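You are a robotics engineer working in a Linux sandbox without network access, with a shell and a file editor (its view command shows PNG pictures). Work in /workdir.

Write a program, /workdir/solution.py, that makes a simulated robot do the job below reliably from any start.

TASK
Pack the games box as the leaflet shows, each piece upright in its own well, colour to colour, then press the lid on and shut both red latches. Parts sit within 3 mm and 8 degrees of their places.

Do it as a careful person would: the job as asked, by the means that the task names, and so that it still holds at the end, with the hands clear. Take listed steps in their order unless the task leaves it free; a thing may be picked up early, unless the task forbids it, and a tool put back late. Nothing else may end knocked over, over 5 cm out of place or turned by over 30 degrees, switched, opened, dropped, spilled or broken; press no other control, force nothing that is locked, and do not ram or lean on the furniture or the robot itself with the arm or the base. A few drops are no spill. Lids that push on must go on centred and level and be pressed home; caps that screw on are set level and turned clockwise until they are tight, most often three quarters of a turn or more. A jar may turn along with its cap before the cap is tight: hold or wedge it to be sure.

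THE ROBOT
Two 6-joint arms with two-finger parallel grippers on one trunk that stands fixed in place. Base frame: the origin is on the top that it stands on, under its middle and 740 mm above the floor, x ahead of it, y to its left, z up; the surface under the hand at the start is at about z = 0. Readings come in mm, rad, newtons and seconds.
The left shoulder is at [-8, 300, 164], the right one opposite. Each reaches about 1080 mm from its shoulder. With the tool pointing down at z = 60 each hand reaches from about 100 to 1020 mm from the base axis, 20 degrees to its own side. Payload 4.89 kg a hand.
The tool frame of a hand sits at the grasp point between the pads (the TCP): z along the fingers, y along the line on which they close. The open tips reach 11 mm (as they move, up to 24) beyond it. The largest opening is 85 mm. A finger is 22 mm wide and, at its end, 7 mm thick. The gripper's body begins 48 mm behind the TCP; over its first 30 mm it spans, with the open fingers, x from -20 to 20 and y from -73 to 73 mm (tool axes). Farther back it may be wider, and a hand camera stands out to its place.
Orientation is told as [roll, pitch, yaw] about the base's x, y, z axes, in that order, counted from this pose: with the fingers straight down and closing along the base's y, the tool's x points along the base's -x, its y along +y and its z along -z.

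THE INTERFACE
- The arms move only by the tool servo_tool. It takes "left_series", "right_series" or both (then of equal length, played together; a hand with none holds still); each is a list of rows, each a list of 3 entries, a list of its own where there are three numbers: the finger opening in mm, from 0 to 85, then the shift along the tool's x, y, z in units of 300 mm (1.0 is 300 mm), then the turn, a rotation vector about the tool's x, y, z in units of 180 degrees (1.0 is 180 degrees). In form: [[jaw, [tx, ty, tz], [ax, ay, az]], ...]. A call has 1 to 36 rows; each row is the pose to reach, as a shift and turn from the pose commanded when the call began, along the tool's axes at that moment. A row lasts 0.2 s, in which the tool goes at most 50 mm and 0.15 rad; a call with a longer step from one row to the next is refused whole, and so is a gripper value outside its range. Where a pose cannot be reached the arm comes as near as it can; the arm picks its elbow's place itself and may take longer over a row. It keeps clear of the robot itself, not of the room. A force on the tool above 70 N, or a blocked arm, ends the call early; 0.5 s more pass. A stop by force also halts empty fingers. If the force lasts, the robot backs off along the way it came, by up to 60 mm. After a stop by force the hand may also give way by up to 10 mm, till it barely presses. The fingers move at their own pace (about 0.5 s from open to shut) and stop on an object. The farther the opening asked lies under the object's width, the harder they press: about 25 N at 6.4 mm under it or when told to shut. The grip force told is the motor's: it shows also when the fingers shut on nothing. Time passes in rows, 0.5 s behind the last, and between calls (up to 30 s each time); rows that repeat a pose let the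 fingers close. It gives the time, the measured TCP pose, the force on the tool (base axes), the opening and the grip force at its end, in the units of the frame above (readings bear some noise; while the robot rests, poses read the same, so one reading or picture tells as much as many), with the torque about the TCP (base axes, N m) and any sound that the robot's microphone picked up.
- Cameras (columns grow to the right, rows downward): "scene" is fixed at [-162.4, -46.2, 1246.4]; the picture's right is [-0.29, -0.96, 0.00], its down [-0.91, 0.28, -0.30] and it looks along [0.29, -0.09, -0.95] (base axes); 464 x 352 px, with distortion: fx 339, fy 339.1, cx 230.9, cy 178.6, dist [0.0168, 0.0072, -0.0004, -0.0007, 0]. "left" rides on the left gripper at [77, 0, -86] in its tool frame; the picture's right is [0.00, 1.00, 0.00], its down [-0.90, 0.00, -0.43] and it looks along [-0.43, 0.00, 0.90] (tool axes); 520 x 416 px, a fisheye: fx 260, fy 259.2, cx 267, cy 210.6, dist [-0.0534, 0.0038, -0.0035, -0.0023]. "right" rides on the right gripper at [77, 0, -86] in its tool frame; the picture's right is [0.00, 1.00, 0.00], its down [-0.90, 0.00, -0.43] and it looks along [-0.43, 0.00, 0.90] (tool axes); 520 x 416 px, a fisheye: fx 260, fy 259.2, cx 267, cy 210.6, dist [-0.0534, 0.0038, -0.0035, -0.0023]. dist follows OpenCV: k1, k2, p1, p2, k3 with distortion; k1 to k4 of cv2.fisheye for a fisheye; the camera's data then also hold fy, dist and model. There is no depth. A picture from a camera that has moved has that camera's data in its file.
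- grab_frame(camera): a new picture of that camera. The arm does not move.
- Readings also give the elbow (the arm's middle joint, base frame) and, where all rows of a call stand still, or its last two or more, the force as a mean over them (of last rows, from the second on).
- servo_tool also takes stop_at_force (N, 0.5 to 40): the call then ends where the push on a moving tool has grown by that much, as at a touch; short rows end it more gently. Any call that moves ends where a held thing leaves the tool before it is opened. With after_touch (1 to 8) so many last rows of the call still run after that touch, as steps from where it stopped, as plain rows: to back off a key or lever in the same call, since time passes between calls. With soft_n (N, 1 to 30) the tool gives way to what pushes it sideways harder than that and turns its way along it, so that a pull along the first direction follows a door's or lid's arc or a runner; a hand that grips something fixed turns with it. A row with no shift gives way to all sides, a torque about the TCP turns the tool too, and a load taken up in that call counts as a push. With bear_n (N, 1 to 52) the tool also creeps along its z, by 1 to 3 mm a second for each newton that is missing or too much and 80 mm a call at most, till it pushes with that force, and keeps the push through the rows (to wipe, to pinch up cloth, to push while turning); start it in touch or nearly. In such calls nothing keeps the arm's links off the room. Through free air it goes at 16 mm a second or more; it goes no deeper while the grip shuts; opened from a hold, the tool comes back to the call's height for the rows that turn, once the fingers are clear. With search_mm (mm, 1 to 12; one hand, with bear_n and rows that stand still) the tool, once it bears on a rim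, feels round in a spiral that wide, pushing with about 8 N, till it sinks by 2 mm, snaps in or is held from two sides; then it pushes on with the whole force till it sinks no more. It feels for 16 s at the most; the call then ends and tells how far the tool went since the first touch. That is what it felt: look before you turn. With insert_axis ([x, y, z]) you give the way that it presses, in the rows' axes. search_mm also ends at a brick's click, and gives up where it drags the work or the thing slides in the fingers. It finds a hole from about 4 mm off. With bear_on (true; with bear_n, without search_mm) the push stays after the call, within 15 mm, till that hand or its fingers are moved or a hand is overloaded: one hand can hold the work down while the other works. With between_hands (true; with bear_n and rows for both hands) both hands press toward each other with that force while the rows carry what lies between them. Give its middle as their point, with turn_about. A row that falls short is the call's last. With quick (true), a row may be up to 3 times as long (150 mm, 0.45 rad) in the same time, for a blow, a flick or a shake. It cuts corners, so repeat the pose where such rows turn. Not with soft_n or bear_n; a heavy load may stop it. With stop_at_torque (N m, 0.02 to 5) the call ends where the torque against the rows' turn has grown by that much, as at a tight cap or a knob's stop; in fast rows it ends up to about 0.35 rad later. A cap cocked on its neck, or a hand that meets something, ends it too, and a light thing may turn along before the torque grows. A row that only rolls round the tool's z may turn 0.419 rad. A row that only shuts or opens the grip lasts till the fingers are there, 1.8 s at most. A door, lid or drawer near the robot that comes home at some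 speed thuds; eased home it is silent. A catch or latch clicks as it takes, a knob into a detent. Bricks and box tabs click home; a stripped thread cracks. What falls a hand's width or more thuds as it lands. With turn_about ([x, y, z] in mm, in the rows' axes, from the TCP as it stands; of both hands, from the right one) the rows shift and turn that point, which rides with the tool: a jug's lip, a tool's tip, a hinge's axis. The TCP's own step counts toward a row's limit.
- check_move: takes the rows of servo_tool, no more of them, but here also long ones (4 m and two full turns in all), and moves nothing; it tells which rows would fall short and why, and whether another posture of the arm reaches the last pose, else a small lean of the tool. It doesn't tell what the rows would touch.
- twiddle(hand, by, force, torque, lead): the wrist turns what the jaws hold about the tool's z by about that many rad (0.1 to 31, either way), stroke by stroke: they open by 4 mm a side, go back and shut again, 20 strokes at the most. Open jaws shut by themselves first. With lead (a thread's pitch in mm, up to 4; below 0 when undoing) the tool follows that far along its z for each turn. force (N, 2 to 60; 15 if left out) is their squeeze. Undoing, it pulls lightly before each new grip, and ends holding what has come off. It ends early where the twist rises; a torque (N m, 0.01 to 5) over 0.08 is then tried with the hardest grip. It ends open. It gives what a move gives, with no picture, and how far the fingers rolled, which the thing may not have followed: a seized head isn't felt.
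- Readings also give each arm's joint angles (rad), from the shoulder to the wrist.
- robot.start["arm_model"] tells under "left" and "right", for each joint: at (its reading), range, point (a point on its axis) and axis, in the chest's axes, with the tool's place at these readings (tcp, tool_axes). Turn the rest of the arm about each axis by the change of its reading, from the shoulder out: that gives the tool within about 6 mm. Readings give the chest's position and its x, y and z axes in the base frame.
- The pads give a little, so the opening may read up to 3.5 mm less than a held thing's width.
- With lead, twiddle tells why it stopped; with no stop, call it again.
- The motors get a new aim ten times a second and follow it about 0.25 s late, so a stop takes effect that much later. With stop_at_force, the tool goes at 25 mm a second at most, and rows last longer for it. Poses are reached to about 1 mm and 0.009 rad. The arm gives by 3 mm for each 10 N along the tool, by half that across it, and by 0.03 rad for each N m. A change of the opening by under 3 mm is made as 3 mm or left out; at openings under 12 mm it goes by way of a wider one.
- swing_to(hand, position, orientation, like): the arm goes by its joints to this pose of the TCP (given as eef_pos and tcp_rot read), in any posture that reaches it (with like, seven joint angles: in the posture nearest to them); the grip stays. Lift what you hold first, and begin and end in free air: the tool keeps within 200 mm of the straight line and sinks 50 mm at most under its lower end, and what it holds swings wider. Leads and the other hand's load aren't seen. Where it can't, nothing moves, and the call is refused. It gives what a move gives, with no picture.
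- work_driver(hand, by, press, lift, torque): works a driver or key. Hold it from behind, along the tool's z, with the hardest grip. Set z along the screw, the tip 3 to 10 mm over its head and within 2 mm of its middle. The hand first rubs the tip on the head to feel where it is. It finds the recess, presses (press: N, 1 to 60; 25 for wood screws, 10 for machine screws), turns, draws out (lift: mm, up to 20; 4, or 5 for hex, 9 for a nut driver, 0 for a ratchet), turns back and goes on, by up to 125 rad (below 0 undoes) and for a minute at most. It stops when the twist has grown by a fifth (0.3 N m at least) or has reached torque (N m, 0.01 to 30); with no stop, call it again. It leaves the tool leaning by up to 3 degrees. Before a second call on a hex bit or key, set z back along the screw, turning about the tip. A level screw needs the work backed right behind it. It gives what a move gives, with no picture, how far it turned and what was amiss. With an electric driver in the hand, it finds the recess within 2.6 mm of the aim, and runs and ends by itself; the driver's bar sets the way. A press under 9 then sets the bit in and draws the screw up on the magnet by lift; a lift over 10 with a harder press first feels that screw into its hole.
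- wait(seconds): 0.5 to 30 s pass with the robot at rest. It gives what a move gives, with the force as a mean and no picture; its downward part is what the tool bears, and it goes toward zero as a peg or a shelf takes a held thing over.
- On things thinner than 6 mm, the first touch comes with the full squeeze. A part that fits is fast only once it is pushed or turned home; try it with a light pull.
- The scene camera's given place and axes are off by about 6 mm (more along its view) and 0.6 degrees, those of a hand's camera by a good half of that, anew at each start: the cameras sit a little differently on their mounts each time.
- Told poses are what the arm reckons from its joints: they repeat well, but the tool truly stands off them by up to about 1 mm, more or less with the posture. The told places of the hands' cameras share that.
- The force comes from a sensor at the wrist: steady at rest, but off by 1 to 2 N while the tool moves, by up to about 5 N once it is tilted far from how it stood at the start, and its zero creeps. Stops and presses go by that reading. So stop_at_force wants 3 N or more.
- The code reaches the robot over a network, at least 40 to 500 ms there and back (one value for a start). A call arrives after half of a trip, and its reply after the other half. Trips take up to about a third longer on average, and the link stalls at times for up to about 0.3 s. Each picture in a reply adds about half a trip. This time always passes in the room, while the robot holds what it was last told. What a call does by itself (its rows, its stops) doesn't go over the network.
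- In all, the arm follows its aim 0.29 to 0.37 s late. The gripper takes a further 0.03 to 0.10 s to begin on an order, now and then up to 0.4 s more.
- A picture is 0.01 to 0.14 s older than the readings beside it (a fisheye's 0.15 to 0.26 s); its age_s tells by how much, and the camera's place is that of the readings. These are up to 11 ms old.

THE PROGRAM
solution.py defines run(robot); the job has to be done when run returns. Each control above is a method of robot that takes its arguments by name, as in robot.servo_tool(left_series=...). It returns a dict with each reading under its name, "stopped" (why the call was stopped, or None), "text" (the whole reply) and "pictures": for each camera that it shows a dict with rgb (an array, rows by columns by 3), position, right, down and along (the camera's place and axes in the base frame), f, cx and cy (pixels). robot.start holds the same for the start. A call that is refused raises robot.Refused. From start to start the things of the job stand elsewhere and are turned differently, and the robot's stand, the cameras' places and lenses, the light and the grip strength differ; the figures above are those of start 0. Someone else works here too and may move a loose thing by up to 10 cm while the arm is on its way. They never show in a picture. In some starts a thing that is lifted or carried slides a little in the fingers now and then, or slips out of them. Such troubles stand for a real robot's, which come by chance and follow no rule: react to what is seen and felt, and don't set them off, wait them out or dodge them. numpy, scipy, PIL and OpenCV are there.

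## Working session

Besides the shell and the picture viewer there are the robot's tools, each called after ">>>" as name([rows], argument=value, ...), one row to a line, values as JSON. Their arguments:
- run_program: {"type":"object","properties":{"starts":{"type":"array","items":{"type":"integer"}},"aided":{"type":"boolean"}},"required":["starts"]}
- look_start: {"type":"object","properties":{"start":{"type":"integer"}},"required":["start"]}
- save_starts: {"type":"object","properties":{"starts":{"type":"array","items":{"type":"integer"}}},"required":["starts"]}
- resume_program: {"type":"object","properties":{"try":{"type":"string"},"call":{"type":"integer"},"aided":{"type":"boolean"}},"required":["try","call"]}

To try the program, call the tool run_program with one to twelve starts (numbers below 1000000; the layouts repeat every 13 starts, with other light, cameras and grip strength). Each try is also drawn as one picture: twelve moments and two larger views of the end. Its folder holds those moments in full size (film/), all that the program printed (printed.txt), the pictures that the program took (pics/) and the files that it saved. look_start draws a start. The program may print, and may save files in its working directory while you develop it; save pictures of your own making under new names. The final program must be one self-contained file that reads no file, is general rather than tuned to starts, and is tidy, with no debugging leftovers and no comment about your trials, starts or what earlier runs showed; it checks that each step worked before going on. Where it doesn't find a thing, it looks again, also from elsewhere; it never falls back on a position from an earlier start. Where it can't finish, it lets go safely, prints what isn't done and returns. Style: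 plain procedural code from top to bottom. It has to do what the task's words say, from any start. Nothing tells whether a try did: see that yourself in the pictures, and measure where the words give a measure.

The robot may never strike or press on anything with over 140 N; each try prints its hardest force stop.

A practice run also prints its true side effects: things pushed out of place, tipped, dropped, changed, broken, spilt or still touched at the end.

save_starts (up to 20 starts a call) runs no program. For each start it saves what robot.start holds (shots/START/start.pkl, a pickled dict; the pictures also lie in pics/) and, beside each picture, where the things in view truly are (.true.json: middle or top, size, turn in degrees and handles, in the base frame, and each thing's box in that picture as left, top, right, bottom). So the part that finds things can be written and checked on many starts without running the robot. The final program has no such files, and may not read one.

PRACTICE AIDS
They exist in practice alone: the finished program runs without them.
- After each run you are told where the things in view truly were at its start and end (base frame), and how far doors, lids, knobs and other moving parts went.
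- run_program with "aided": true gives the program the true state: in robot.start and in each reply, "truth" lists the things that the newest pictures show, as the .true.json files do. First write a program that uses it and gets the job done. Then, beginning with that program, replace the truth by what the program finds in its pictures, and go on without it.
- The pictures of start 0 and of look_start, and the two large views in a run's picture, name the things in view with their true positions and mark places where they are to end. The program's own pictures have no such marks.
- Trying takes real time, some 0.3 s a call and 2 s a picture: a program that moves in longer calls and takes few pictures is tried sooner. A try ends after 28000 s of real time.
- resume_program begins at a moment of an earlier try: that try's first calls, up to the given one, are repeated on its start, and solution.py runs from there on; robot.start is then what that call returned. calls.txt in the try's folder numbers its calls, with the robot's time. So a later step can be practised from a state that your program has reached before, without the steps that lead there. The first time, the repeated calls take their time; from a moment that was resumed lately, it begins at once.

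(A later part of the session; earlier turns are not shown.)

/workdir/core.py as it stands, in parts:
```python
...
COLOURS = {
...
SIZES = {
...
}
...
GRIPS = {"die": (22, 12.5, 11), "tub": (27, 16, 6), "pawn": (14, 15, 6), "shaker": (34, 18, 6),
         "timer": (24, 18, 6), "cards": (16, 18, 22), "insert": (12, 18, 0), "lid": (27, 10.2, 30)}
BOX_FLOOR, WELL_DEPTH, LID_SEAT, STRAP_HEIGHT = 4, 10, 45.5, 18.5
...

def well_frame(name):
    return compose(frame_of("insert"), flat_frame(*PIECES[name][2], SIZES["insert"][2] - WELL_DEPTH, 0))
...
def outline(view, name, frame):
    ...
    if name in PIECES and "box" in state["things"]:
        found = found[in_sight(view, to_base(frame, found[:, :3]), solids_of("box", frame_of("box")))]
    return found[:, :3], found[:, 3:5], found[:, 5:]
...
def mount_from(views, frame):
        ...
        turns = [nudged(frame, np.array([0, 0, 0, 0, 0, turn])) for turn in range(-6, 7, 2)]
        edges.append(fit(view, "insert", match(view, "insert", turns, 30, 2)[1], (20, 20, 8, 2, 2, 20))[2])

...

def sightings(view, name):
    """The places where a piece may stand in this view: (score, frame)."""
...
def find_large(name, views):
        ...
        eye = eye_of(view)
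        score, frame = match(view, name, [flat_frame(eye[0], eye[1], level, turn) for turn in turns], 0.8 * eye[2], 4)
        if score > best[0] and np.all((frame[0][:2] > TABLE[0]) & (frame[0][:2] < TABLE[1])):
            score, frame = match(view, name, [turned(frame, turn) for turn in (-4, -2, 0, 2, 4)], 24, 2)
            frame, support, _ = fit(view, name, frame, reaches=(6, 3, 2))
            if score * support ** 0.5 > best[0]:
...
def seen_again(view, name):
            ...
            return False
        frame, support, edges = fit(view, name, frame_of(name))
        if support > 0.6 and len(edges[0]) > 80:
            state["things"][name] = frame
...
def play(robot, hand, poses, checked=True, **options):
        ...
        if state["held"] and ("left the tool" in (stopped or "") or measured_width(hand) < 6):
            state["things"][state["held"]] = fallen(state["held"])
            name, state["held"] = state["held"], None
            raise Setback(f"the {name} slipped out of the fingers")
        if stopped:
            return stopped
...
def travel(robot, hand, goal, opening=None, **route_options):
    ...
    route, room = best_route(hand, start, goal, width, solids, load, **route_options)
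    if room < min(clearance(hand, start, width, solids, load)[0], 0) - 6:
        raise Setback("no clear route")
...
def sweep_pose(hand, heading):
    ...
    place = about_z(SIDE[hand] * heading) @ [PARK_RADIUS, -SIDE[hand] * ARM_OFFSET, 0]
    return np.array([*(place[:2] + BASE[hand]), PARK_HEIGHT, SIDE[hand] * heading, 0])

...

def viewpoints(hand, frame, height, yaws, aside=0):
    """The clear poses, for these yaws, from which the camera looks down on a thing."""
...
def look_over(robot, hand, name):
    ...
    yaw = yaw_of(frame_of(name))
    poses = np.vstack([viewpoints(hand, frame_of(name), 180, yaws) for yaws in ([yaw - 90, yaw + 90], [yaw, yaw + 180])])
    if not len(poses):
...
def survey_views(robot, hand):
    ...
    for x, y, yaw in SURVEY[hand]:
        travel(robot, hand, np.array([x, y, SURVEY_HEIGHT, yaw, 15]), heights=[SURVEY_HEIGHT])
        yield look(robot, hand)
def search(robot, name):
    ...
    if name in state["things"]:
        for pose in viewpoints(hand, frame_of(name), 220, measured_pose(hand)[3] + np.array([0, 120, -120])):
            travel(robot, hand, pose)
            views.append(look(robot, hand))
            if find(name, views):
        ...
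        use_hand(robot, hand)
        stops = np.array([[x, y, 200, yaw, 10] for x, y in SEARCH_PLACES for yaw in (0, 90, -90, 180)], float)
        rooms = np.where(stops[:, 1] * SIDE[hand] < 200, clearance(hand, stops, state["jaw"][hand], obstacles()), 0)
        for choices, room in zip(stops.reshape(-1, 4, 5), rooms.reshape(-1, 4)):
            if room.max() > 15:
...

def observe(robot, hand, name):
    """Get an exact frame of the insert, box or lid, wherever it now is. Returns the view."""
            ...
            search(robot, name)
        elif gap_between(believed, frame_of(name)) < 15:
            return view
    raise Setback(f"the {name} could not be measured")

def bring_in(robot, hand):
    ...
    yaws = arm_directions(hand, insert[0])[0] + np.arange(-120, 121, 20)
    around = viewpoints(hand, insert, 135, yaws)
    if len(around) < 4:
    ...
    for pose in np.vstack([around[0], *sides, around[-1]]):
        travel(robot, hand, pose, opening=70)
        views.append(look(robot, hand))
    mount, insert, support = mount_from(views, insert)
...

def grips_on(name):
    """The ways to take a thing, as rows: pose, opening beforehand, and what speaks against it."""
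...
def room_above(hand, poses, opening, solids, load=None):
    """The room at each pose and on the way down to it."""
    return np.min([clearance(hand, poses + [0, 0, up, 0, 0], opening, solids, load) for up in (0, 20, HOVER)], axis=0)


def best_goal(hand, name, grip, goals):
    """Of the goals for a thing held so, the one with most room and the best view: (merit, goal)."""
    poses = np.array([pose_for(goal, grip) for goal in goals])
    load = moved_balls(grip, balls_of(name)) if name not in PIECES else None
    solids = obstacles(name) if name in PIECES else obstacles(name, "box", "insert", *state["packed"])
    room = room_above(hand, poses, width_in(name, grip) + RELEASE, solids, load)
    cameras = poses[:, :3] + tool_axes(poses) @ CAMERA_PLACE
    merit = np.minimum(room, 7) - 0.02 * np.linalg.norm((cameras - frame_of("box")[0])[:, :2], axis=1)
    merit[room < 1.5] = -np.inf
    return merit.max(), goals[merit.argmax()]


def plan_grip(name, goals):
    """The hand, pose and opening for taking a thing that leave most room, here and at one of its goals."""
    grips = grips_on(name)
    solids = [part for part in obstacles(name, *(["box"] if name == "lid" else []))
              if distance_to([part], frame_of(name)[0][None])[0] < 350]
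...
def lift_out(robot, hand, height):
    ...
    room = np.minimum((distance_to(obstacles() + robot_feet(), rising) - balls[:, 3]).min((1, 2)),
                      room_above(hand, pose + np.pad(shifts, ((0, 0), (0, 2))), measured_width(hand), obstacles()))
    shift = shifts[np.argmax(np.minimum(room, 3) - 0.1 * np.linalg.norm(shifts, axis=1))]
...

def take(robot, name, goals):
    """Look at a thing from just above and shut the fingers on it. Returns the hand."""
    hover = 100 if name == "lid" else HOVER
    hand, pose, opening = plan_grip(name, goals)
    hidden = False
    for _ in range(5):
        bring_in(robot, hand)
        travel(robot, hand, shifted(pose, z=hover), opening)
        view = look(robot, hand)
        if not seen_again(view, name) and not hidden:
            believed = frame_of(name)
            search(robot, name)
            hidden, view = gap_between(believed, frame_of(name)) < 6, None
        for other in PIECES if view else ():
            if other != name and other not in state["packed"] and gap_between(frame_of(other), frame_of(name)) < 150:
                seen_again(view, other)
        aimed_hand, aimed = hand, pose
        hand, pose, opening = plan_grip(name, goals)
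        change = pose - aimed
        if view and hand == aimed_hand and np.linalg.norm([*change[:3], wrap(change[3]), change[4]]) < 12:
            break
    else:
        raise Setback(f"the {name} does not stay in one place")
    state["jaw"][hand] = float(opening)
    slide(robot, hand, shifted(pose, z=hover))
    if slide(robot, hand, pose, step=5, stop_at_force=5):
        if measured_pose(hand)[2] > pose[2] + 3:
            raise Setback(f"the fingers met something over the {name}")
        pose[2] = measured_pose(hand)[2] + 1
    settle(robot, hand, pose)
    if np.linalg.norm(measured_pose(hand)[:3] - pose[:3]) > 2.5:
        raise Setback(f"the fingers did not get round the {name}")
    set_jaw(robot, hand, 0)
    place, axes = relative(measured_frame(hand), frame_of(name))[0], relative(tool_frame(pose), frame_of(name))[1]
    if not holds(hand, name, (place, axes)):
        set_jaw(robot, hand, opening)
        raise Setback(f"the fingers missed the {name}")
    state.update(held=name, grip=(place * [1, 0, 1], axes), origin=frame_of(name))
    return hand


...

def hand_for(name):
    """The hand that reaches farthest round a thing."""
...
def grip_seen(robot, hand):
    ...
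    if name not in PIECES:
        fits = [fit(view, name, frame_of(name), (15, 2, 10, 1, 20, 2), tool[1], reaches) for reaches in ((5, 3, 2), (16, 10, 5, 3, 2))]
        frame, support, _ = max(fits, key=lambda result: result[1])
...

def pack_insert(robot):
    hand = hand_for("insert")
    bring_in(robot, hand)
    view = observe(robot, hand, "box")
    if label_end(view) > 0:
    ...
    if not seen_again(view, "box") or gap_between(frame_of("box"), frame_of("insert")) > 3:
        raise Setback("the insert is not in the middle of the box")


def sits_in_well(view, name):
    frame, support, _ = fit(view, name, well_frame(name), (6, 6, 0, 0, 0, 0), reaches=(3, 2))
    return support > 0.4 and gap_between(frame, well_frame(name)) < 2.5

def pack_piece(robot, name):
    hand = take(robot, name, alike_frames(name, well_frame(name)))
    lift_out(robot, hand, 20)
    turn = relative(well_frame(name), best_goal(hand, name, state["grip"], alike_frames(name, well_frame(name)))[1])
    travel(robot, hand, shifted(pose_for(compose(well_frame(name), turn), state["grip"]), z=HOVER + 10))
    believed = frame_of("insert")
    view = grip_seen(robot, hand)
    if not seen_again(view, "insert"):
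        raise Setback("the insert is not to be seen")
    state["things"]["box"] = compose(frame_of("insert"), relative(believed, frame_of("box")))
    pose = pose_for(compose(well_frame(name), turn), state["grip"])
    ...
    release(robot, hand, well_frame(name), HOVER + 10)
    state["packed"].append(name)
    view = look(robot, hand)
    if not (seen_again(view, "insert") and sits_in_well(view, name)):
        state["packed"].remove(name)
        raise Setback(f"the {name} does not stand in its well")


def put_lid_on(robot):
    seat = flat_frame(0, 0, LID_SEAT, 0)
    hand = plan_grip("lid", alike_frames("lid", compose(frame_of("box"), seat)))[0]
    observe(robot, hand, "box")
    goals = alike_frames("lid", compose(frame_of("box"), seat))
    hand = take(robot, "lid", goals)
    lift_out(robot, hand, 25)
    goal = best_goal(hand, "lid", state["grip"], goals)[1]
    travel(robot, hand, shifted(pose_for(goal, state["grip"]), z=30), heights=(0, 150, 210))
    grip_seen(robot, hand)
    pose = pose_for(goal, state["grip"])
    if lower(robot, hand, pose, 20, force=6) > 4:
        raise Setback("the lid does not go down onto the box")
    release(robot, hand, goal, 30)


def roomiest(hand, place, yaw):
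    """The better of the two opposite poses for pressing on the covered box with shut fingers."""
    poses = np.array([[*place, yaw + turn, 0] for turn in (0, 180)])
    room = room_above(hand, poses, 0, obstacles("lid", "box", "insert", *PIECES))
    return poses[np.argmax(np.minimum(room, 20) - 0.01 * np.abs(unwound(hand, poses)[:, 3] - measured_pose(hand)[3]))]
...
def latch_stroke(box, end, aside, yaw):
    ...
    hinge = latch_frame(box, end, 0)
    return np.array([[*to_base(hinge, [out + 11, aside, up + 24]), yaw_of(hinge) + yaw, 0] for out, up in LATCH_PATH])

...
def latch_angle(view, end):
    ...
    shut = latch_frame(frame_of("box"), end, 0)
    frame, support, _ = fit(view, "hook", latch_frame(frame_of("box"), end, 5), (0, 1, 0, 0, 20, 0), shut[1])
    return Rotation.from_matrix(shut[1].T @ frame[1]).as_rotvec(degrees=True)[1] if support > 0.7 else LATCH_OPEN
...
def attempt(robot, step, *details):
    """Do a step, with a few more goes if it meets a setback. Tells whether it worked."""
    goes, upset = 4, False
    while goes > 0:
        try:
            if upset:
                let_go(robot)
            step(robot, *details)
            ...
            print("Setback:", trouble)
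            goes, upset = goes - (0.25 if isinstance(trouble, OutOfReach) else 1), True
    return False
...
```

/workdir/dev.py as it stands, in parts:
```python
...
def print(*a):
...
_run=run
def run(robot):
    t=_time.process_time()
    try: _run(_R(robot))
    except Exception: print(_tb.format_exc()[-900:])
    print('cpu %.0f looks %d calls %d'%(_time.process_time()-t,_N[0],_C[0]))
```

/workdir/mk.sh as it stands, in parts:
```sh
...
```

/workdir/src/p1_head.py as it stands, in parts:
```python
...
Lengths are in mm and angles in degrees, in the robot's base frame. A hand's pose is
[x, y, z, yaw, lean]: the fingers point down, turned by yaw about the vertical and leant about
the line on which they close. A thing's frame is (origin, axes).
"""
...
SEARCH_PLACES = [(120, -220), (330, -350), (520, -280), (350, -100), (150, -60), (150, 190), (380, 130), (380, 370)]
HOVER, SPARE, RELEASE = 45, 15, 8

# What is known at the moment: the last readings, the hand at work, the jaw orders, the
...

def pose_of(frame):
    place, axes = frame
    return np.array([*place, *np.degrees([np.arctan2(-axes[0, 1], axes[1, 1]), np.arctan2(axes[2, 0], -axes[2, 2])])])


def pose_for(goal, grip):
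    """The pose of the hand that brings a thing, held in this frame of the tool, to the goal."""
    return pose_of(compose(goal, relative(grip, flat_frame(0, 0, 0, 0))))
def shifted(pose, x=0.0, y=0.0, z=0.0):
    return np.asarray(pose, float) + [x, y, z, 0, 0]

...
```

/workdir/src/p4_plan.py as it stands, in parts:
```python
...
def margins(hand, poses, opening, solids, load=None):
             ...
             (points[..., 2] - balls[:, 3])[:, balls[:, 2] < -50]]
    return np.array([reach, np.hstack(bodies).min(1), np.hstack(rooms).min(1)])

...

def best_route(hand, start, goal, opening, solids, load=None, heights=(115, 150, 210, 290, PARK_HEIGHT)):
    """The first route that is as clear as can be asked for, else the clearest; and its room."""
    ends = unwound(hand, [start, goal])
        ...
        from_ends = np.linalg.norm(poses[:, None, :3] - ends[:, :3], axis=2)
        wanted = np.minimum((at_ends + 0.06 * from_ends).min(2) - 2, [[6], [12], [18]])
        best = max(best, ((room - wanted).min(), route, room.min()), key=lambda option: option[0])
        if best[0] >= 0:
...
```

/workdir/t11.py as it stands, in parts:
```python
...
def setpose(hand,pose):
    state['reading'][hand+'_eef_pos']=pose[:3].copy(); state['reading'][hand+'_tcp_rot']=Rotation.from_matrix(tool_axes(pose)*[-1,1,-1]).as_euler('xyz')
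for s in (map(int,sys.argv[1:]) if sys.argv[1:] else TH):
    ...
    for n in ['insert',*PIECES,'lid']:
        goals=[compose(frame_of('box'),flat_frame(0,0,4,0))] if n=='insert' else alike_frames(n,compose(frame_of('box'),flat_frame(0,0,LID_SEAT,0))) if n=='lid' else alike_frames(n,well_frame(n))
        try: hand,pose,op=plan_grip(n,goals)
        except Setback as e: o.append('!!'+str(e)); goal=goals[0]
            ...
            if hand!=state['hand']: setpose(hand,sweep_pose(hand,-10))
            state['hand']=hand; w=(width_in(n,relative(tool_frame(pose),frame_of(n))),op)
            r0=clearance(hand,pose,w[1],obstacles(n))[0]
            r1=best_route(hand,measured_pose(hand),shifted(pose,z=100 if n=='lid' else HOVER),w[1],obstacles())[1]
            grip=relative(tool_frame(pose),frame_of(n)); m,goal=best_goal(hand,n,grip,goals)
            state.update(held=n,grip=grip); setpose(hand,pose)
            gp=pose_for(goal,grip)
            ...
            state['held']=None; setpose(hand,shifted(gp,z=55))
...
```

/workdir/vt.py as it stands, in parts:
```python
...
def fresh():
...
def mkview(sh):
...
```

View /workdir/v/a.png

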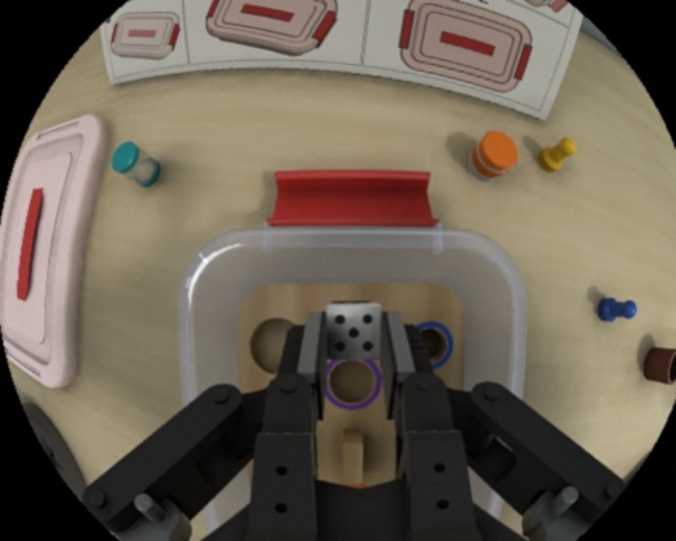

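```bash
cd /workdir && cp -r src src_v1 && python - <<'E'
from ed import *
# ---------------- p1
sub(1,'''[x, y, z, yaw, lean]: the fingers point down, turned by yaw about the vertical and leant about
the line on which they close. A thing's frame is (origin, axes).''','''[x, y, z, yaw, lean, roll]: the fingers point down, turned by yaw about the vertical, leant about
the line on which they close and rolled across it. A thing's frame is (origin, axes).''')
func(1,'tool_axes','''
def tilt_of(frame):
    return np.degrees(np.arccos(np.clip(frame[1][2, 2], -1, 1)))


def hand_pose(x, y, z, yaw, lean=0):
    return np.array([x, y, z, yaw, lean, 0], float)


def tool_axes(poses):
    return Rotation.from_euler("xyz", np.asarray(poses)[..., :2:-1], degrees=True).as_matrix() * [-1, 1, -1]
''')
func(1,'pose_of','''
def pose_of(frame):
    place, axes = frame
    angles = [np.arctan2(-axes[..., 1, 0], -axes[..., 0, 0]), np.arcsin(axes[..., 2, 0].clip(-1, 1)),
              np.arctan2(axes[..., 2, 1], -axes[..., 2, 2])]
    return np.concatenate([place, np.degrees(np.stack(angles, -1))], -1)
''')
sub(1,'[x, y, z, 0, 0]','[x, y, z, 0, 0, 0]')
# ---------------- p2
sub(2,'"insert": (12, 18, 0), "lid": (27, 10.2, 30)}','"insert": (12, 18, 0), "lid": (27, 10.2, 40)}\n# By how much a thing may be tipped over once it has fallen.\nTILTS = {"pawn": (0, 90), "insert": (0, 12, 24), "lid": (0, 12, 24, 36)}')
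sub(2,'''def well_frame(name):''','''def half_sizes(name):
    return np.multiply(SIZES[kind_of(name)][:3], [1, 1, 0.5])


def middle_of(name, frame):
    return to_base(frame, half_sizes(name) * [0, 0, 1])


def resting_frames(name, place, tilt, step, spins=(0, 90, 180, 270)):
    """Frames in which a thing, tipped over by that angle, rests on the place."""
    half = half_sizes(name)
    angles = [[spin, tilt, yaw] for spin in (spins if tilt % 180 else [0]) for yaw in range(0, 360, step)]
    return [(place + [0, 0, np.abs(axes[2]) @ half] - half[2] * axes[:, 2], axes)
            for axes in Rotation.from_euler("zyz", angles, degrees=True).as_matrix()]


def well_frame(name):''')
# ---------------- p3
func(3,'match','''
def shape_scores(view, name, frames, reach, cell):
    """Slide a thing's coloured shape over the picture, from each of the frames by up to reach.

    A shape scores for its colour inside it and loses for that colour just outside it.
    """
    parts = [part for part in parts_of(name) if part[1] in COLOURS]
    level = to_base(frames[0], parts[-1][0].mean(0))[2]
    middle = frames[0][0][:2]
    shapes = [[flattened(view, to_base(frame, part[0]), level) - middle for part in parts] for frame in frames]
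    band = max(int(round(5 / cell)), 2)
    half = int(min(max(np.abs(flat).max() for shape in shapes for flat in shape), 300) / cell) + band + 1
    colours = overhead(view, middle, level, half + int(reach / cell), cell)
    maps = {colour: likeness(colours, colour) for _, colour, _ in parts}
    numbers = {colour: number for number, colour in enumerate(maps, 1)}
    scores = []
    for shape in shapes:
        canvas = np.zeros((2 * half + 1, 2 * half + 1), np.uint8)
        for flat, (_, colour, _) in zip(shape, parts):
            corners = cv2.convexHull(np.round((flat / cell + half) * 16).astype(np.int32))
            cv2.fillConvexPoly(canvas, corners, numbers[colour], shift=4)
        total = 1
        for colour, number in numbers.items():
            inside = (canvas == number).astype(np.float32)
            around = cv2.dilate(inside, np.ones((2 * band + 1, 2 * band + 1))) - inside
            kernel = inside / max(inside.sum(), 1) - around / max(around.sum(), 1)
            total = total * np.maximum(cv2.matchTemplate(maps[colour], kernel, cv2.TM_CCORR), 0.02) ** (1 / len(maps))
        scores.append(total)
    return np.array(scores)


def match(views, name, frames, reach, cell):
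    """The best score over all the views together, and the frame that gives it."""
    scores = sum(shape_scores(view, name, frames, reach, cell) for view in views) / len(views)
    best, row, column = np.unravel_index(scores.argmax(), scores.shape)
    shift = (np.array([column, row]) - int(reach / cell)) * cell
    return scores.max(), (frames[best][0] + np.append(shift, 0), frames[best][1])
''')
func(3,'fit','''
def fit(views, name, frame, leeway=(20, 20, 0, 0, 0, 20), axes=np.eye(3), reaches=(5, 3, 2)):
    """Pull a thing's outlines onto the pictures' edges, moving it within the leeway.

    Returns the frame, the share of the outlines that lies on edges, and each view's edges.
    """
    leeway, change = np.array(leeway, float), np.zeros(6)

    def misses(c):
        return np.concatenate([edge_misses(view, nudged(frame, c * leeway, axes), e) for view, e in zip(views, edges)])

    for reach in reaches:
        edges = [find_edges(view, name, nudged(frame, change * leeway, axes), reach) for view in views]
        weights = np.concatenate([e[3] for e in edges])
        if weights.sum() < 5:
            return frame, 0.0, edges
        change = least_squares(lambda c: np.append(weights * misses(c), 0.5 * c), change,
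                               loss="cauchy", f_scale=reach / 4, max_nfev=12).x
    return nudged(frame, change * leeway, axes), np.mean((np.abs(misses(change)) < 0.8) & (weights > 0.2)), edges
''')
sub(3,'edges.append(fit(view, "insert", match(view, "insert", turns, 30, 2)[1], (20, 20, 8, 2, 2, 20))[2])','edges += fit([view], "insert", match([view], "insert", turns, 30, 2)[1], (20, 20, 8, 2, 2, 20))[2]')
func(3,'in_sight','''
def open_line(points, eyes, solids):
    """Which lines from the points to the eyes pass through none of the solids."""
    rays = points[..., None, :] + np.linspace(-0.02, 0.7, 50)[:, None] * (eyes - points)[..., None, :]
    return distance_to(solids, rays).min(-1) > 0


def in_sight(view, points, solids):
    """Which points lie over the table, in the picture, and behind none of the solids."""
    over_table = np.all((points[:, :2] > TABLE[0]) & (points[:, :2] < TABLE[1]), axis=1)
    return over_table & in_picture(view, pixels(view, points), 5) & open_line(points, eye_of(view), solids)
''')
func(3,'sightings','''
def spots_of(view, name):
    """The places that show a patch of a piece's colour."""
    eye = eye_of(view)
    cell = eye[2] / 200
    alike = likeness(overhead(view, eye, 20, 270, cell), PIECES[name][1])
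    spots = cv2.GaussianBlur(alike, (0, 0), 5 / cell) - cv2.GaussianBlur(alike, (0, 0), 18 / cell)
    rows, columns = np.nonzero((spots > 0.15) & (spots == cv2.dilate(spots, np.ones((int(30 / cell),) * 2))))
    places = np.c_[eye[:2] + (np.c_[columns, rows] - 270) * cell, np.full(len(rows), 20.0)]
    places = places[np.argsort(-spots[rows, columns])]
    return places[in_sight(view, places + [0, 0, 4], obstacles(name) + robot_feet())][:6]


def sightings(view, name):
    """The places where a piece may stand in this view: (score, frame)."""
    kind, found = kind_of(name), []
    for x, y, _ in spots_of(view, name):
        turns = range(0, SYMMETRY[kind], 10) if kind in SYMMETRY else [0]
        score, frame = match([view], name, [flat_frame(x, y, 0, turn) for turn in turns], 20, eye_of(view)[2] / 285)
        if score > 0.25:
            frame, support, _ = fit([view], name, frame, (20, 20, 0, 0, 0, 20 * (kind in SYMMETRY)), reaches=(3, 2))
            if kind != "die" or shows_pips(view, frame):
                found.append((score * support, frame))
    return found
''')
sub(3,'match(view, name, [flat_frame(eye','match([view], name, [flat_frame(eye')
sub(3,'match(view, name, [turned','match([view], name, [turned')
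sub(3,'fit(view, name, frame, reaches=(6, 3, 2))','fit([view], name, frame, reaches=(6, 3, 2))')
func(3,'find','''
def levels_under(name, place):
    """The heights at which a fallen thing may rest there."""
    if name not in PIECES:
        return [0, SIZES["box"][2]]
    return [frame_of(carrier)[0][2] + height for carrier, height in (("insert", 14), ("insert", 4), ("lid", 14))
            if np.all(np.abs(to_local(frame_of(carrier), place)[:2]) < SIZES[carrier][:2])] or [0]


def stances_seen(views, name, place):
    """How well each way of lying near this place fits the views: (score, frame)."""
    kind = kind_of(name)
    spins = {"insert": (0, 90, 180, 270), "lid": (0, 90), "cards": (0, 90)}.get(kind, [0])
    reach, cell = (20, eye_of(views[0])[2] / 200) if name in PIECES else (160, 5)
    for tilt in TILTS.get(kind, (0, 90, 180)):
        for level in levels_under(name, place):
            frames = resting_frames(name, np.append(place[:2], level), tilt, 12, spins)
            score, frame = match(views, name, frames, reach, cell)
            leeway = (20, 20, 10, 15, 15, 20) if len(views) > 1 else (20, 20, 0, 0, 0, 20)
            frame, support, _ = fit(views, name, frame, leeway, reaches=(4, 3, 2) if name in PIECES else (12, 8, 5, 3, 2))
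            yield score * support ** 0.5, frame


def tidied(name, frame):
    """Drop what is only noise in a fallen thing's frame: a slight tilt, a round piece's spin."""
    middle, axis = middle_of(name, frame), frame[1][:, 2]
    if tilt_of(frame) < (12 if name in PIECES else 3):
        level = min([0, *levels_under(name, middle)], key=lambda height: abs(height - frame[0][2]))
        return flat_frame(*middle[:2], level if abs(level - frame[0][2]) < 4 else frame[0][2], yaw_of(frame))
    if kind_of(name) in SYMMETRY:
        return frame
    return frame[0], Rotation.from_euler("yz", [np.arccos(axis[2]), np.arctan2(axis[1], axis[0])]).as_matrix()


def find_fallen(name, views, within=np.inf):
    """Note the frame of a thing that may lie any way up. Tells whether the views show it."""
    known = middle_of(name, frame_of(name))
    places, found = [] if name in PIECES else [known], []
    for place in (place for view in views if name in PIECES for place in spots_of(view, name)):
        if np.linalg.norm((place - known)[:2]) < within and all(np.linalg.norm(place - other) > 20 for other in places):
            places.append(place)
    for place in places:
        showing = [view for view in views if name not in PIECES or in_sight(view, place[None] + [0, 0, 4], obstacles(name))[0]]
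        found += stances_seen(showing, name, place)
    score, frame = max(found, key=lambda stance: stance[0], default=(0, None))
    if score > 0.3:
        state["things"][name] = tidied(name, frame)
    return score > 0.3


def find(name, views):
    if name in state["upset"]:
        return find_fallen(name, views)
    return find_piece(name, views) if name in PIECES else find_large(name, views)
''')
sub(3,'''        frame, support, edges = fit(view, name, frame_of(name))
        if support > 0.6 and len(edges[0]) > 80:''','''        frame, support, edges = fit([view], name, frame_of(name))
        if support > (0.6 if searched or gap_between(frame, frame_of(name)) > 1.5 else 0.4) and len(edges[0][0]) > 80:''')
# ---------------- p4
sub(4,'np.hstack(bodies).min(1), np','np.hstack(bodies).min(1) + state["daring"], np')
sub(4,'load=None, heights=(115, 150, 210, 290, PARK_HEIGHT)):\n    """The first route that is as clear as can be asked for, else the clearest; and its room."""','load=None, heights=(115, 150, 210, 290, PARK_HEIGHT), keep=18):\n    """The first route that is as clear as can be asked for, else the clearest; and its room to the solids."""')
sub(4,'[[6], [12], [18]])','[[6], [10], [keep]])')
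sub(4,'route, room.min()), key','route, room[2].min()), key')
# ---------------- p5
func(5,'fallen','''
def note_fall():
    """The held thing has left the fingers; it has to be looked for from here on."""
    name, frame = state["held"], frame_of(state["held"])
    state["things"][name] = flat_frame(*frame[0][:2], min(frame[0][2], 0 if name in PIECES else 58), yaw_of(frame))
    state["upset"].add(name)
    state["held"] = None
    raise Setback(f"the {name} slipped out of the fingers")
''')
sub(5,'''            state["things"][state["held"]] = fallen(state["held"])
            name, state["held"] = state["held"], None
            raise Setback(f"the {name} slipped out of the fingers")
''','''            note_fall()
''')
sub(5,'min(clearance(hand, start, width, solids, load)[0], 0) - 6','min(margins(hand, start, width, solids, load)[2, 0], 0) - 6')
sub(5,'np.array([*(place[:2] + BASE[hand]), PARK_HEIGHT, SIDE[hand] * heading, 0])','hand_pose(*(place[:2] + BASE[hand]), PARK_HEIGHT, SIDE[hand] * heading)')
# ---------------- p6
func(6,'viewpoints','''
def viewpoints(hand, place, height, yaws, aside=0, back=0):
    """The clear poses, for these yaws, from which the camera looks down on a place."""
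    poses = np.array([hand_pose(*(place + about_z(yaw) @ [0.25 * height - back, aside, 0])[:2], height, yaw) for yaw in yaws])
    return poses[clearance(hand, poses, 70, obstacles()) > 10]


def hand_for(name):
    """The hand that reaches farthest round a thing."""
    yaws = np.arange(0, 360, 30)
    return max(SIDE, key=lambda hand: len(viewpoints(hand, frame_of(name)[0], 135, yaws)) + 2 * (hand == state["hand"]))
''')
func(7,'hand_for','')
sub(6,'viewpoints(hand, frame_of(name), 180','viewpoints(hand, frame_of(name)[0], 180')
sub(6,'viewpoints(hand, frame_of(name), 220','viewpoints(hand, frame_of(name)[0], 220')
sub(6,'viewpoints(hand, insert, 135','viewpoints(hand, insert[0], 135',0)
sub(6,'np.array([x, y, SURVEY_HEIGHT, yaw, 15])','hand_pose(x, y, SURVEY_HEIGHT, yaw, 15)')
sub(6,'np.array([[x, y, 200, yaw, 10] for x, y in SEARCH_PLACES for yaw in (0, 90, -90, 180)], float)','np.array([hand_pose(x, y, 200, yaw, 10) for x, y in SEARCH_PLACES for yaw in (0, 90, -90, 180)])')
sub(6,'stops.reshape(-1, 4, 5)','stops.reshape(-1, 4, 6)')
sub(6,'''            travel(robot, hand, pose)
            views.append''','''            travel(robot, hand, pose, opening=70)
            views.append''')
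sub(6,'''def observe(robot, hand, name):''','''def examine(robot, name):
    """Find a thing that may have fallen or been moved, and learn from several sides how it lies."""
    search(robot, name)
    hand = hand_for(name)
    bring_in(robot, hand)
    middle, stands = middle_of(name, frame_of(name)), {}
    for height in (130, 100, 70) if name in PIECES else (190,):
        poses = viewpoints(hand, middle, height, np.arange(0, 360, 15), back=50)
        for pose in poses:
            if name not in PIECES or open_line(middle + [0, 0, 8], to_base(tool_frame(pose), CAMERA_PLACE), obstacles(name)):
                stands[pose[3]] = unwound(hand, pose)
    stands = sorted(stands.values(), key=lambda pose: pose[3])
    if len(stands) < 2:
        raise Setback(f"no clear view of the {name}")
    views = []
    for index in np.unique((np.arange(0.5, 4) * len(stands) / 4).astype(int)):
        travel(robot, hand, stands[index], opening=70)
        views.append(look(robot, hand))
    if not find_fallen(name, views, within=45):
        raise Setback(f"it is not clear how the {name} lies")


def observe(robot, hand, name):''')
sub(6,'''        elif gap_between(believed, frame_of(name)) < 15:
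            return view''','''        elif gap_between(believed, frame_of(name)) < 15:
            state["upset"].discard(name)
            return view''')
func(6,'width_in','''
def width_across(name, axis):
    """How wide a thing is between fingers that close along one of its own axes."""
    if axis == 2 or axis == 0 and name == "cards":
        return 2 * half_sizes(name)[axis]
    return GRIPS[kind_of(name)][0]


def width_in(name, grip):
    return width_across(name, np.abs(grip[1][1]).argmax())
''')
func(6,'grips_on','''
def grips_from_above(name):
    """The ways to take a thing from its top: (pose, width, what speaks against it)."""
    _, tips, leeway = GRIPS[kind_of(name)]
    for turn in range(0, 360, 90 if name == "cards" else SYMMETRY.get(kind_of(name), 15)):
        frame = compose(frame_of(name), flat_frame(0, 0, 0, turn))
        by_ends = name == "cards" and turn % 180 > 0
        width = width_across(name, 0 if by_ends else 1)
        for offset in {(5 if by_ends else leeway) * share for share in (0, -0.4, 0.4, -1, 1)}:
            for lean in (0, 12, 22, 30, -12, -22) if name in PIECES else [0]:
                sine, cosine = np.sin(np.radians(lean)), np.cos(np.radians(lean))
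                height = tips + tip_reach(width) * cosine + 11 * abs(sine)
                ahead = offset + (height - SIZES[kind_of(name)][2] + 6) * sine / cosine
                pose = pose_of(compose(frame, tool_frame(hand_pose(ahead, 0, height, 0, lean))))
                yield pose, width, 0.5 * abs(lean) + 6 * abs(offset) / max(leeway, 1) + 6 * by_ends


def grips_on_fallen(name):
    """The ways to take a piece that is not on its foot: near one end, a pad's corner close to the table."""
    frame, half = frame_of(name), half_sizes(name)
    inverted = tilt_of(frame) > 135
    depth = min(GRIPS[kind_of(name)][0] / 2, half[1]) - 1.5
    for axis in np.nonzero(np.abs(frame[1][2]) < 0.3)[0]:
        width = width_across(name, axis)
        point = to_base(frame, [0, 0, half[2] if axis == 2 else 7 if inverted else 2 * half[2] - 7])
        for side in (1, -1):
            yaw = np.degrees(np.arctan2(-side * frame[1][0, axis], side * frame[1][1, axis]))
            for lean in (0, 12, -12, -22, -30, -38, -45, 45, 52, 60, 68):
                lying = lean - 90 * np.sign(lean) if inverted and abs(lean) > 20 else lean
                aside = -6 * np.clip(lying / 30, -1, 1)
                reach = (depth - (11 - abs(aside)) * abs(np.sin(np.radians(lying)))) / np.cos(np.radians(lying))
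                pose = hand_pose(0, 0, 0, yaw, lean)
                pose[:3] = point - tool_axes(pose) @ [aside, 0, tip_reach(width) - min(reach, 11)]
                yield pose, width, 6 * (axis == 2) + 0.1 * abs(wrap(lean, 90))


def grips_on(name):
    """The ways to take a thing, as rows: pose, opening beforehand, and what speaks against it."""
    fallen = name in PIECES and tilt_of(frame_of(name)) > 1
    return np.array([[*pose, width + spare, drawback + SPARE - spare] for spare in (SPARE, RELEASE)
                     for pose, width, drawback in (grips_on_fallen(name) if fallen else grips_from_above(name))]).reshape(-1, 8)
''')
func(6,'alike_frames','''
def alike_frames(name, frame):
    """The frames in which a thing fills the same place."""
    return [turned(frame, turn) for turn in range(0, 360, SYMMETRY.get(kind_of(name), 15))]
''')
sub(6,'poses + [0, 0, up, 0, 0]','shifted(poses, z=up)')
func(6,'best_goal','''
def best_goal(hand, name, grip, goals):
    """Of the goals for a thing held so, the one with most room and the best view: (merit, goal)."""
    poses = np.array([pose_for(goal, grip) for goal in goals])
    possible = np.nonzero((np.abs(poses[:, 4] - 12) < 62) & (np.abs(poses[:, 5]) < 15))[0]
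    if not len(possible):
        return -np.inf, goals[0]
    poses = poses[possible]
    load = moved_balls(grip, balls_of(name)) if name not in PIECES else None
    solids = obstacles(name) if name in PIECES else obstacles(name, "box", "insert", *state["packed"])
    room = room_above(hand, poses, width_in(name, grip) + RELEASE, solids, load)
    cameras = poses[:, :3] + tool_axes(poses) @ CAMERA_PLACE
    merit = np.minimum(room, 7) - 0.02 * np.linalg.norm((cameras - frame_of("box")[0])[:, :2], axis=1)
    merit[room < 1.5] = -np.inf
    return merit.max(), goals[possible[merit.argmax()]]
''')
func(6,'plan_grip','''
def best_grip(name, goals):
    """The hand, pose and opening for taking a thing that leave most room, here and at one of its goals."""
    grips = grips_on(name)
    solids = [part for part in obstacles(name, *(["box"] if name == "lid" else []))
              if distance_to([part], frame_of(name)[0][None])[0] < 350]
    options = []
    for hand in SIDE:
        stretch = 0.04 * max(np.linalg.norm(frame_of(name)[0][:2] - BASE[hand]) - 600, 0)
        for opening in set(grips[:, 6]):
            poses, drawbacks = grips[grips[:, 6] == opening, :6], grips[grips[:, 6] == opening, 7]
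            room = room_above(hand, poses, opening, solids)
            turns = np.abs(unwound(hand, poses)[:, 3] - measured_pose(hand)[3])
            merits = np.minimum(2 * room, 12 + room / 2).clip(max=18) - drawbacks - stretch
            merits -= 0.015 * turns if hand == state["hand"] else 7
            options += [(merit, hand, pose, opening) for merit, pose in zip(merits[room > 1.5], poses[room > 1.5])]
    best = (-np.inf,)
    for merit, hand, pose, opening in sorted(options, key=lambda option: -option[0])[:400]:
        if merit + 6 < best[0]:
            break
        merit += best_goal(hand, name, relative(tool_frame(pose), frame_of(name)), goals)[0]
        if merit > best[0]:
            best = (merit, hand, pose, opening)
    return best[1:]


def plan_grip(name, goals):
    """The best grip; if there is none, the arm may come nearer to the robot's body, as far as the robot allows."""
    while not (plan := best_grip(name, goals)):
        if state["daring"] >= 30:
            raise Setback(f"no room to take the {name}")
        state["daring"] += 10
    return plan
''')
sub(6,'np.pad(shifts, ((0, 0), (0, 2)))','np.pad(shifts, ((0, 0), (0, 3)))')
func(6,'take','''
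def take(robot, name, goals):
    """Look at a thing from just above and shut the fingers on it. Returns the hand."""
    hover = 100 if name == "lid" else HOVER
    hand, pose, opening = plan_grip(name, goals)
    for _ in range(5):
        bring_in(robot, hand)
        travel(robot, hand, shifted(pose, z=hover), opening)
        view = look(robot, hand)
        if name not in state["upset"] and not seen_again(view, name):
            state["upset"].add(name)
            raise Setback(f"the {name} is not to be seen in its place")
        for other in PIECES.keys() - {name, *state["packed"], *state["upset"]}:
            if gap_between(frame_of(other), frame_of(name)) < 150:
                seen_again(view, other)
        aimed_hand, aimed = hand, pose
        hand, pose, opening = plan_grip(name, goals)
        if hand == aimed_hand and np.linalg.norm([*(pose - aimed)[:3], *wrap(pose - aimed)[3:]]) < 12:
            break
    else:
        raise Setback(f"the {name} does not stay in one place")
    state["upset"].add(name)
    state["jaw"][hand] = float(opening)
    slide(robot, hand, shifted(pose, z=hover))
    if slide(robot, hand, pose, step=5, stop_at_force=5):
        if measured_pose(hand)[2] > pose[2] + 3:
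            raise Setback(f"the fingers met something over the {name}")
        pose[2] = measured_pose(hand)[2] + 1
    settle(robot, hand, pose)
    if np.linalg.norm(measured_pose(hand)[:3] - pose[:3]) > 2.5:
        raise Setback(f"the fingers did not get round the {name}")
    set_jaw(robot, hand, 0)
    place, axes = relative(measured_frame(hand), frame_of(name))[0], relative(tool_frame(pose), frame_of(name))[1]
    place[1] = -(half_sizes(name)[2] * axes[1, 2])
    if not holds(hand, name, (place, axes)):
        set_jaw(robot, hand, opening)
        raise Setback(f"the fingers missed the {name}")
    state.update(held=name, grip=(place, axes))
    if name in PIECES or frame_of("box")[0][2] + 3 > state["things"][name][0][2] or name not in state["origins"]:
        state["origins"][name] = state["things"][name]
    return hand
''')
func(6,'let_go','''
def set_down(robot, hand, goal):
    """Carry the held thing to a goal in the open, and leave it there."""
    pose = pose_for(goal, state["grip"])
    if gap_between(frame_of(state["held"]), goal) > 5 or np.abs(wrap(pose - measured_pose(hand))[3:]).max() > 3:
        travel(robot, hand, shifted(pose, z=30))
    lower(robot, hand, pose, 12)
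    release(robot, hand, goal)


def let_go(robot):
    """After a setback: put back what the hand still holds, and lift the hand clear."""
    hand = state["hand"]
    if hand is None:
        return
    state["reading"] = robot.wait(seconds=1)
    if state["held"]:
        set_down(robot, hand, state["origins"].get(state["held"]) or frame_of(state["held"]))
    rise(robot, hand, max(150 - measured_pose(hand)[2], 0))


def free_places(name):
    """A few places on the table, well within reach, with most room around them."""
    places = np.mgrid[180:520:20, -360:380:20, 0:1].reshape(3, -1).T.astype(float)
    room = distance_to(obstacles(name) + robot_feet(), places + [0, 0, 20])
    merit = np.minimum(room, 130) - 0.05 * np.linalg.norm(places - frame_of(name)[0], axis=1)
    chosen = []
    for place in places[np.argsort(-merit)][np.sort(room[np.argsort(-merit)] > 45)[::-1]]:
        if len(chosen) < 3 and all(np.linalg.norm(place - other) > 70 for other in chosen):
            chosen.append(place)
    return chosen


def stand_up(robot, name):
    """Bring a piece that may have fallen back onto its foot, a quarter turn at a time."""
    for _ in range(5):
        examine(robot, name)
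        if tilt_of(frame_of(name)) < 1:
            return
        choices = [[frame for place in free_places(name) for frame in resting_frames(name, place, tilt, 30)]
                   for tilt in (0, 90, 180)]
        goals = next((goals for goals in choices if best_grip(name, goals)), sum(choices, []))
        hand = take(robot, name, goals)
        lift_out(robot, hand, 20)
        set_down(robot, hand, best_goal(hand, name, state["grip"], goals)[1])
    raise Setback(f"the {name} does not stay on its foot")
''')
sub(6,'for place in places[np.argsort(-merit)][np.sort(room[np.argsort(-merit)] > 45)[::-1]]:','for place in places[room > 45][np.argsort(-merit[room > 45])]:')
# ---------------- p7
sub(7,'fit(view, name, frame_of(name), (15','fit([view], name, frame_of(name), (15')
sub(7,'fit(view, name, well_frame','fit([view], name, well_frame')
sub(7,'fit(view, "hook"','fit([view], "hook"')
sub(7,'np.array([[*place, yaw + turn, 0] for turn in (0, 180)])','np.array([hand_pose(*place, yaw + turn) for turn in (0, 180)])')
sub(7,'np.array([[*to_base(hinge, [out + 11, aside, up + 24]), yaw_of(hinge) + yaw, 0] for out, up in LATCH_PATH])','np.array([hand_pose(*to_base(hinge, [out + 11, aside, up + 24]), yaw_of(hinge) + yaw) for out, up in LATCH_PATH])')
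sub(7,'''def pack_insert(robot):
    hand = hand_for("insert")''','''def pack_insert(robot):
    if "insert" in state["upset"]:
        examine(robot, "insert")
    hand = hand_for("insert")''')
sub(7,'''def pack_piece(robot, name):
''','''def pack_piece(robot, name):
    if name in state["upset"]:
        stand_up(robot, name)
        if gap_between(frame_of(name), well_frame(name)) < 2.5 and frame_of(name)[0][2] < well_frame(name)[0][2] + 3:
            note_packed(name)
            return
''')
sub(7,'''    state["packed"].append(name)
    view = look(robot, hand)
    if not (seen_again(view, "insert") and sits_in_well(view, name)):
        state["packed"].remove(name)
        raise Setback(f"the {name} does not stand in its well")
''','''    note_packed(name)
    view = look(robot, hand)
    if not (seen_again(view, "insert") and sits_in_well(view, name)):
        note_astray(name)
        raise Setback(f"the {name} does not stand in its well")


def check_contents(robot):
    """Look over the packed insert with each camera, and pack again whatever is not in its well."""
    views = [observe(robot, hand, "insert") for hand in (OTHER[state["hand"]], state["hand"])]
    state["things"]["box"] = compose(frame_of("insert"), state["box_under_insert"])
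    for name in PIECES:
        if name in state["packed"] and not any(sits_in_well(view, name) for view in views):
            note_astray(name)
    astray = [name for name in PIECES if name not in state["packed"]]
    for name in astray:
        attempt(robot, pack_piece, name)
    if astray:
        raise Setback("not in place at the last look: " + ", ".join(astray))
''')
sub(7,'''def pack_piece(robot, name):''','''def note_packed(name):
    state["packed"].append(name)
    state["upset"].discard(name)


def note_astray(name):
    state["things"][name] = well_frame(name)
    state["packed"].remove(name)
    state["upset"].add(name)


def pack_piece(robot, name):''')
sub(7,'''    believed = frame_of("insert")
''','')
sub(7,'compose(frame_of("insert"), relative(believed, frame_of("box")))','compose(frame_of("insert"), state["box_under_insert"])')
sub(7,'''        raise Setback("the insert is not in the middle of the box")
''','''        raise Setback("the insert is not in the middle of the box")
    state["box_under_insert"] = relative(frame_of("insert"), frame_of("box"))
''')
func(7,'put_lid_on','''
def put_lid_on(robot):
    seat = flat_frame(0, 0, LID_SEAT, 0)
    if "lid" in state["upset"]:
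        examine(robot, "lid")
    if frame_of("lid")[0][2] < 3:
        observe(robot, plan_grip("lid", alike_frames("lid", compose(frame_of("box"), seat)))[0], "box")
    goals = alike_frames("lid", compose(frame_of("box"), seat))
    hand = take(robot, "lid", goals)
    lift_out(robot, hand, 15)
    goal = best_goal(hand, "lid", state["grip"], goals)[1]
    travel(robot, hand, shifted(pose_for(goal, state["grip"]), z=25), heights=(0, 130, 160, 210), keep=7)
    grip_seen(robot, hand)
    pose = pose_for(goal, state["grip"])
    if lower(robot, hand, pose, 20, force=6) > 4:
        raise Setback("the lid does not go down onto the box")
    release(robot, hand, goal, 30)
    state["origins"]["lid"] = None
    state["upset"].discard("lid")
''')
sub(7,'''    goes, upset = 4, False
    while goes > 0:
        try:
            if upset:
                let_go(robot)''','''    goes, state["daring"] = GOES, 0
    while goes > 0:
        try:
            if goes < GOES or state["held"]:
                let_go(robot)''')
sub(7,'''            goes, upset = goes - (0.25 if isinstance(trouble, OutOfReach) else 1), True''','''            goes -= 0.25 if isinstance(trouble, OutOfReach) else 1''')
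sub(1,'HOVER, SPARE, RELEASE = 45, 15, 8','HOVER, SPARE, RELEASE = 45, 15, 8\nGOES = 6')
func(7,'run','''
def run(robot):
    state.update(reading=robot.start, hand=None, held=None, things={}, origins={}, packed=[], upset=set(),
                 table={}, calibrated=set(), jaw=dict.fromkeys(SIDE, 85.0), pictures=dict.fromkeys(SIDE, 0),
                 barred={hand: [] for hand in SIDE}, bias={hand: np.zeros(3) for hand in SIDE},
                 mount={hand: np.zeros(6) for hand in SIDE})
    steps = [("finding the things", find_everything), ("the insert", pack_insert), ("the pieces", pack_pieces),
             ("the check of the pieces", check_contents), ("the lid", put_lid_on), ("pressing the lid home", press_lid),
             ("the latches", shut_latches), ("sliding the box back", return_box)]
    while steps and attempt(robot, steps[0][1]):
        steps.pop(0)
    attempt(robot, let_go)
    if steps:
        print("Not done:", ", ".join([name for name in PIECES if name not in state["packed"]] + [step[0] for step in steps]))
    else:
        print("The box is packed, its lid is on and both latches are shut.")
''')
sub(7,'''def check_contents(robot):''','''def pack_pieces(robot):
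    for name in PIECES:
        attempt(robot, pack_piece, name)


def check_contents(robot):''')
E
sed -i 's/upset=set(),jaw/upset=set(),daring=0,origins={},jaw/' vt.py
sed -i "s/_wrap('fallen'.*/_wrap('examine',lambda r,robot,n:'%s %s tilt %.0f L%d C%d'%(n,middle_of(n,frame_of(n)),tilt_of(frame_of(n)),_N[0]-1,_C[0]))/" dev.py
sed -i "s/'' if not pose\[4\] else int(pose\[4\])/'' if abs(pose[4])<1 else round(pose[4])/; s/and not pose\[4\] else/and abs(pose[4])<1 else/; s/        try: hand,pose,op=plan_grip/        state['daring']=0\n        try: hand,pose,op=plan_grip/; s/(n\[:3\],hand\[0\].upper(),/(n[:3],hand[0].upper()+'!'*(state['daring']\/\/10),/; s/{'heights':(0,150,210)}/{'heights':(0,130,160,210),'keep':7}/; s/'lid':30}/'lid':25}/" t11.py
./mk.sh; python t11.py 2>&1 | cut -c1-420
```

```text
0 10 ins:R 91/28/21/5 fir:R30 6/26/16/5 sec:R 24/22/18/7 pur:L-12 10/24/19/6 ora:L 27/31/32/6 blu:L 47/22/28/7 gre:L 54/22/28/6 yel:L 12/22/26/6 red:L 13/22/24/7 sha:L 45/28/27/6 tim:L 24/25/29/7 car:L 40/24/28/5 lid:Lo16 17/41/12/6 | latch [(78, 'l'), (23, 'r')]
1 11 ins:R 85/28/21/5 fir:R 41/34/18/7 sec:L-12 7/25/16/6 pur:L 31/31/31/6 ora:L 19/31/32/6 blu:L 66/22/28/7 gre:L 24/22/20/6 yel:L 25/22/28/6 red:L 14/22/16/7 sha:L 38/28/27/6 tim:L 57/25/29/7 car:L 22/24/27/5 lid:L 11/41/12/5 | latch [(-13, 'l'), (72, 'l')]
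2 12 ins:R 63/28/2/5 fir:R 17/26/18/7 sec:L 13/13/13/7 pur:L 33/31/32/6 ora:L 22/31/32/6 blu:L 11/13/13/7 gre:L 42/22/28/6 yel:L-12 19/19/19/6 red:L 61/22/28/7 sha:R-12 15/28/25/7 tim:R 8/20/22/7 car:R 35/24/27/5 lid:Lo40 25/93/6/6 | latch [(48, 'r'), (78, 'l')]
3 13 ins:R 91/28/21/5 fir:R 39/34/18/7 sec:Lo4 14/11/11/7 pur:L12 8/8/7/7 ora:R 16/18/18/6 blu:L 19/22/23/7 gre:L 19/22/28/6 yel:L 30/22/28/6 red:L 11/11/11/6 sha:L 40/28/27/6 tim:L 29/25/29/7 car:LE-12 14/10/10/6 lid:Lo16 12/44/8/6 | latch [(20, 'l'), (78, 'l')]
4 12 ins:R 84/28/18/5 fir:L 14/30/18/7 sec:R 30/38/18/7 pur:R12 13/13/13/7 ora:R 15/31/32/6 blu:R 18/22/28/7 gre:R-12 18/16/15/6 yel:R 20/22/28/6 red:R 40/22/28/7 sha:R 54/28/27/6 tim:R 15/22/19/7 car:R12 11/25/27/6 lid:Lo16 18/93/9/6 | latch [(15, 'l'), (78, 'l')]
5 11 ins:R 65/28/21/5 fir:R 52/34/18/7 sec:R 30/34/18/7 pur:R 55/31/32/6 ora:R 17/24/20/6 blu:R-12 16/17/17/7 gre:R-12 21/22/28/6 yel:R 15/15/15/6 red:R 21/22/28/7 sha:R 73/28/27/6 tim:R-12 28/17/0/7 car:Ro-2E 11/28/1/6 lid:Lo16 15/93/12/6 | latch [(58, 'r'), (78, 'l')]
6 10 ins:R 87/28/21/5 fir:R 57/34/18/7 sec:R12 17/34/28/6 pur:R12 13/31/29/7 ora:R-12 21/20/18/6 blu:R 40/22/28/7 gre:R 35/22/28/6 yel:R 32/22/28/6 red:R 32/22/28/7 sha:R 50/28/27/6 tim:R 33/25/29/7 car:R 90/24/28/5 lid:R 21/17/-6/5 | latch [(-34, 'r'), (11, 'r')]
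7 9 ins:R 91/28/21/5 fir:R 43/34/18/7 sec:R 31/34/18/7 pur:R 20/31/28/6 ora:R 42/31/32/6 blu:R 15/22/28/7 gre:R12 12/22/28/7 yel:R 52/22/28/6 red:R 26/22/28/7 sha:R12 14/28/27/6 tim:R 84/25/29/7 car:R 91/24/28/5 lid:L 13/93/12/5 | latch [(-7, 'l'), (26, 'r')]
8 11 ins:R 91/28/21/5 fir:R 9/19/18/7 sec:Ro11 5/19/-3/7 pur:R 15/31/32/6 ora:R 19/31/32/6 blu:R 38/22/28/7 gre:L-12 9/12/12/6 yel:L 13/13/13/6 red:L 22/22/28/7 sha:R 9/9/9/6 tim:R 12/22/22/7 car:R 9/24/27/5 lid:R 55/41/9/5 | latch [(38, 'r'), (-28, 'r')]
9 10 ins:R 91/28/21/5 fir:R 25/34/18/7 sec:Lo-4 9/29/18/7 pur:L 38/31/32/6 ora:L 34/31/32/6 blu:L 13/22/27/7 gre:L 30/22/28/6 yel:L 13/22/26/6 red:L 67/22/28/7 sha:L 11/23/27/6 tim:L 16/25/29/7 car:L 46/24/27/5 lid:Lo16 15/41/10/6 | latch [(71, 'r'), (78, 'l')]
11 12 ins:R 71/28/21/5 fir:R 12/25/18/7 sec:R 18/34/18/7 pur:R 18/31/32/6 ora:R 17/31/32/6 blu:R12 47/22/24/6 gre:R 27/22/28/6 yel:R 18/22/28/6 red:R 28/22/28/7 sha:R 80/28/27/6 tim:R22 13/26/29/6 car:R 15/24/28/5 lid:L 25/93/12/5 | latch [(22, 'l'), (78, 'l')]
12 12 ins:R 88/28/17/5 fir:R 31/34/18/7 sec:R12 20/31/28/6 pur:R-12 11/28/27/6 ora:R 16/31/32/6 blu:R 17/22/28/6 gre:L!!-12 7/12/8/6 yel:L 17/17/17/6 red:L 27/22/28/7 sha:L 27/28/27/6 tim:L 33/25/29/7 car:L 25/24/14/5 lid:Lo40 24/41/7/6 | latch [(78, 'r'), (78, 'l')]
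```

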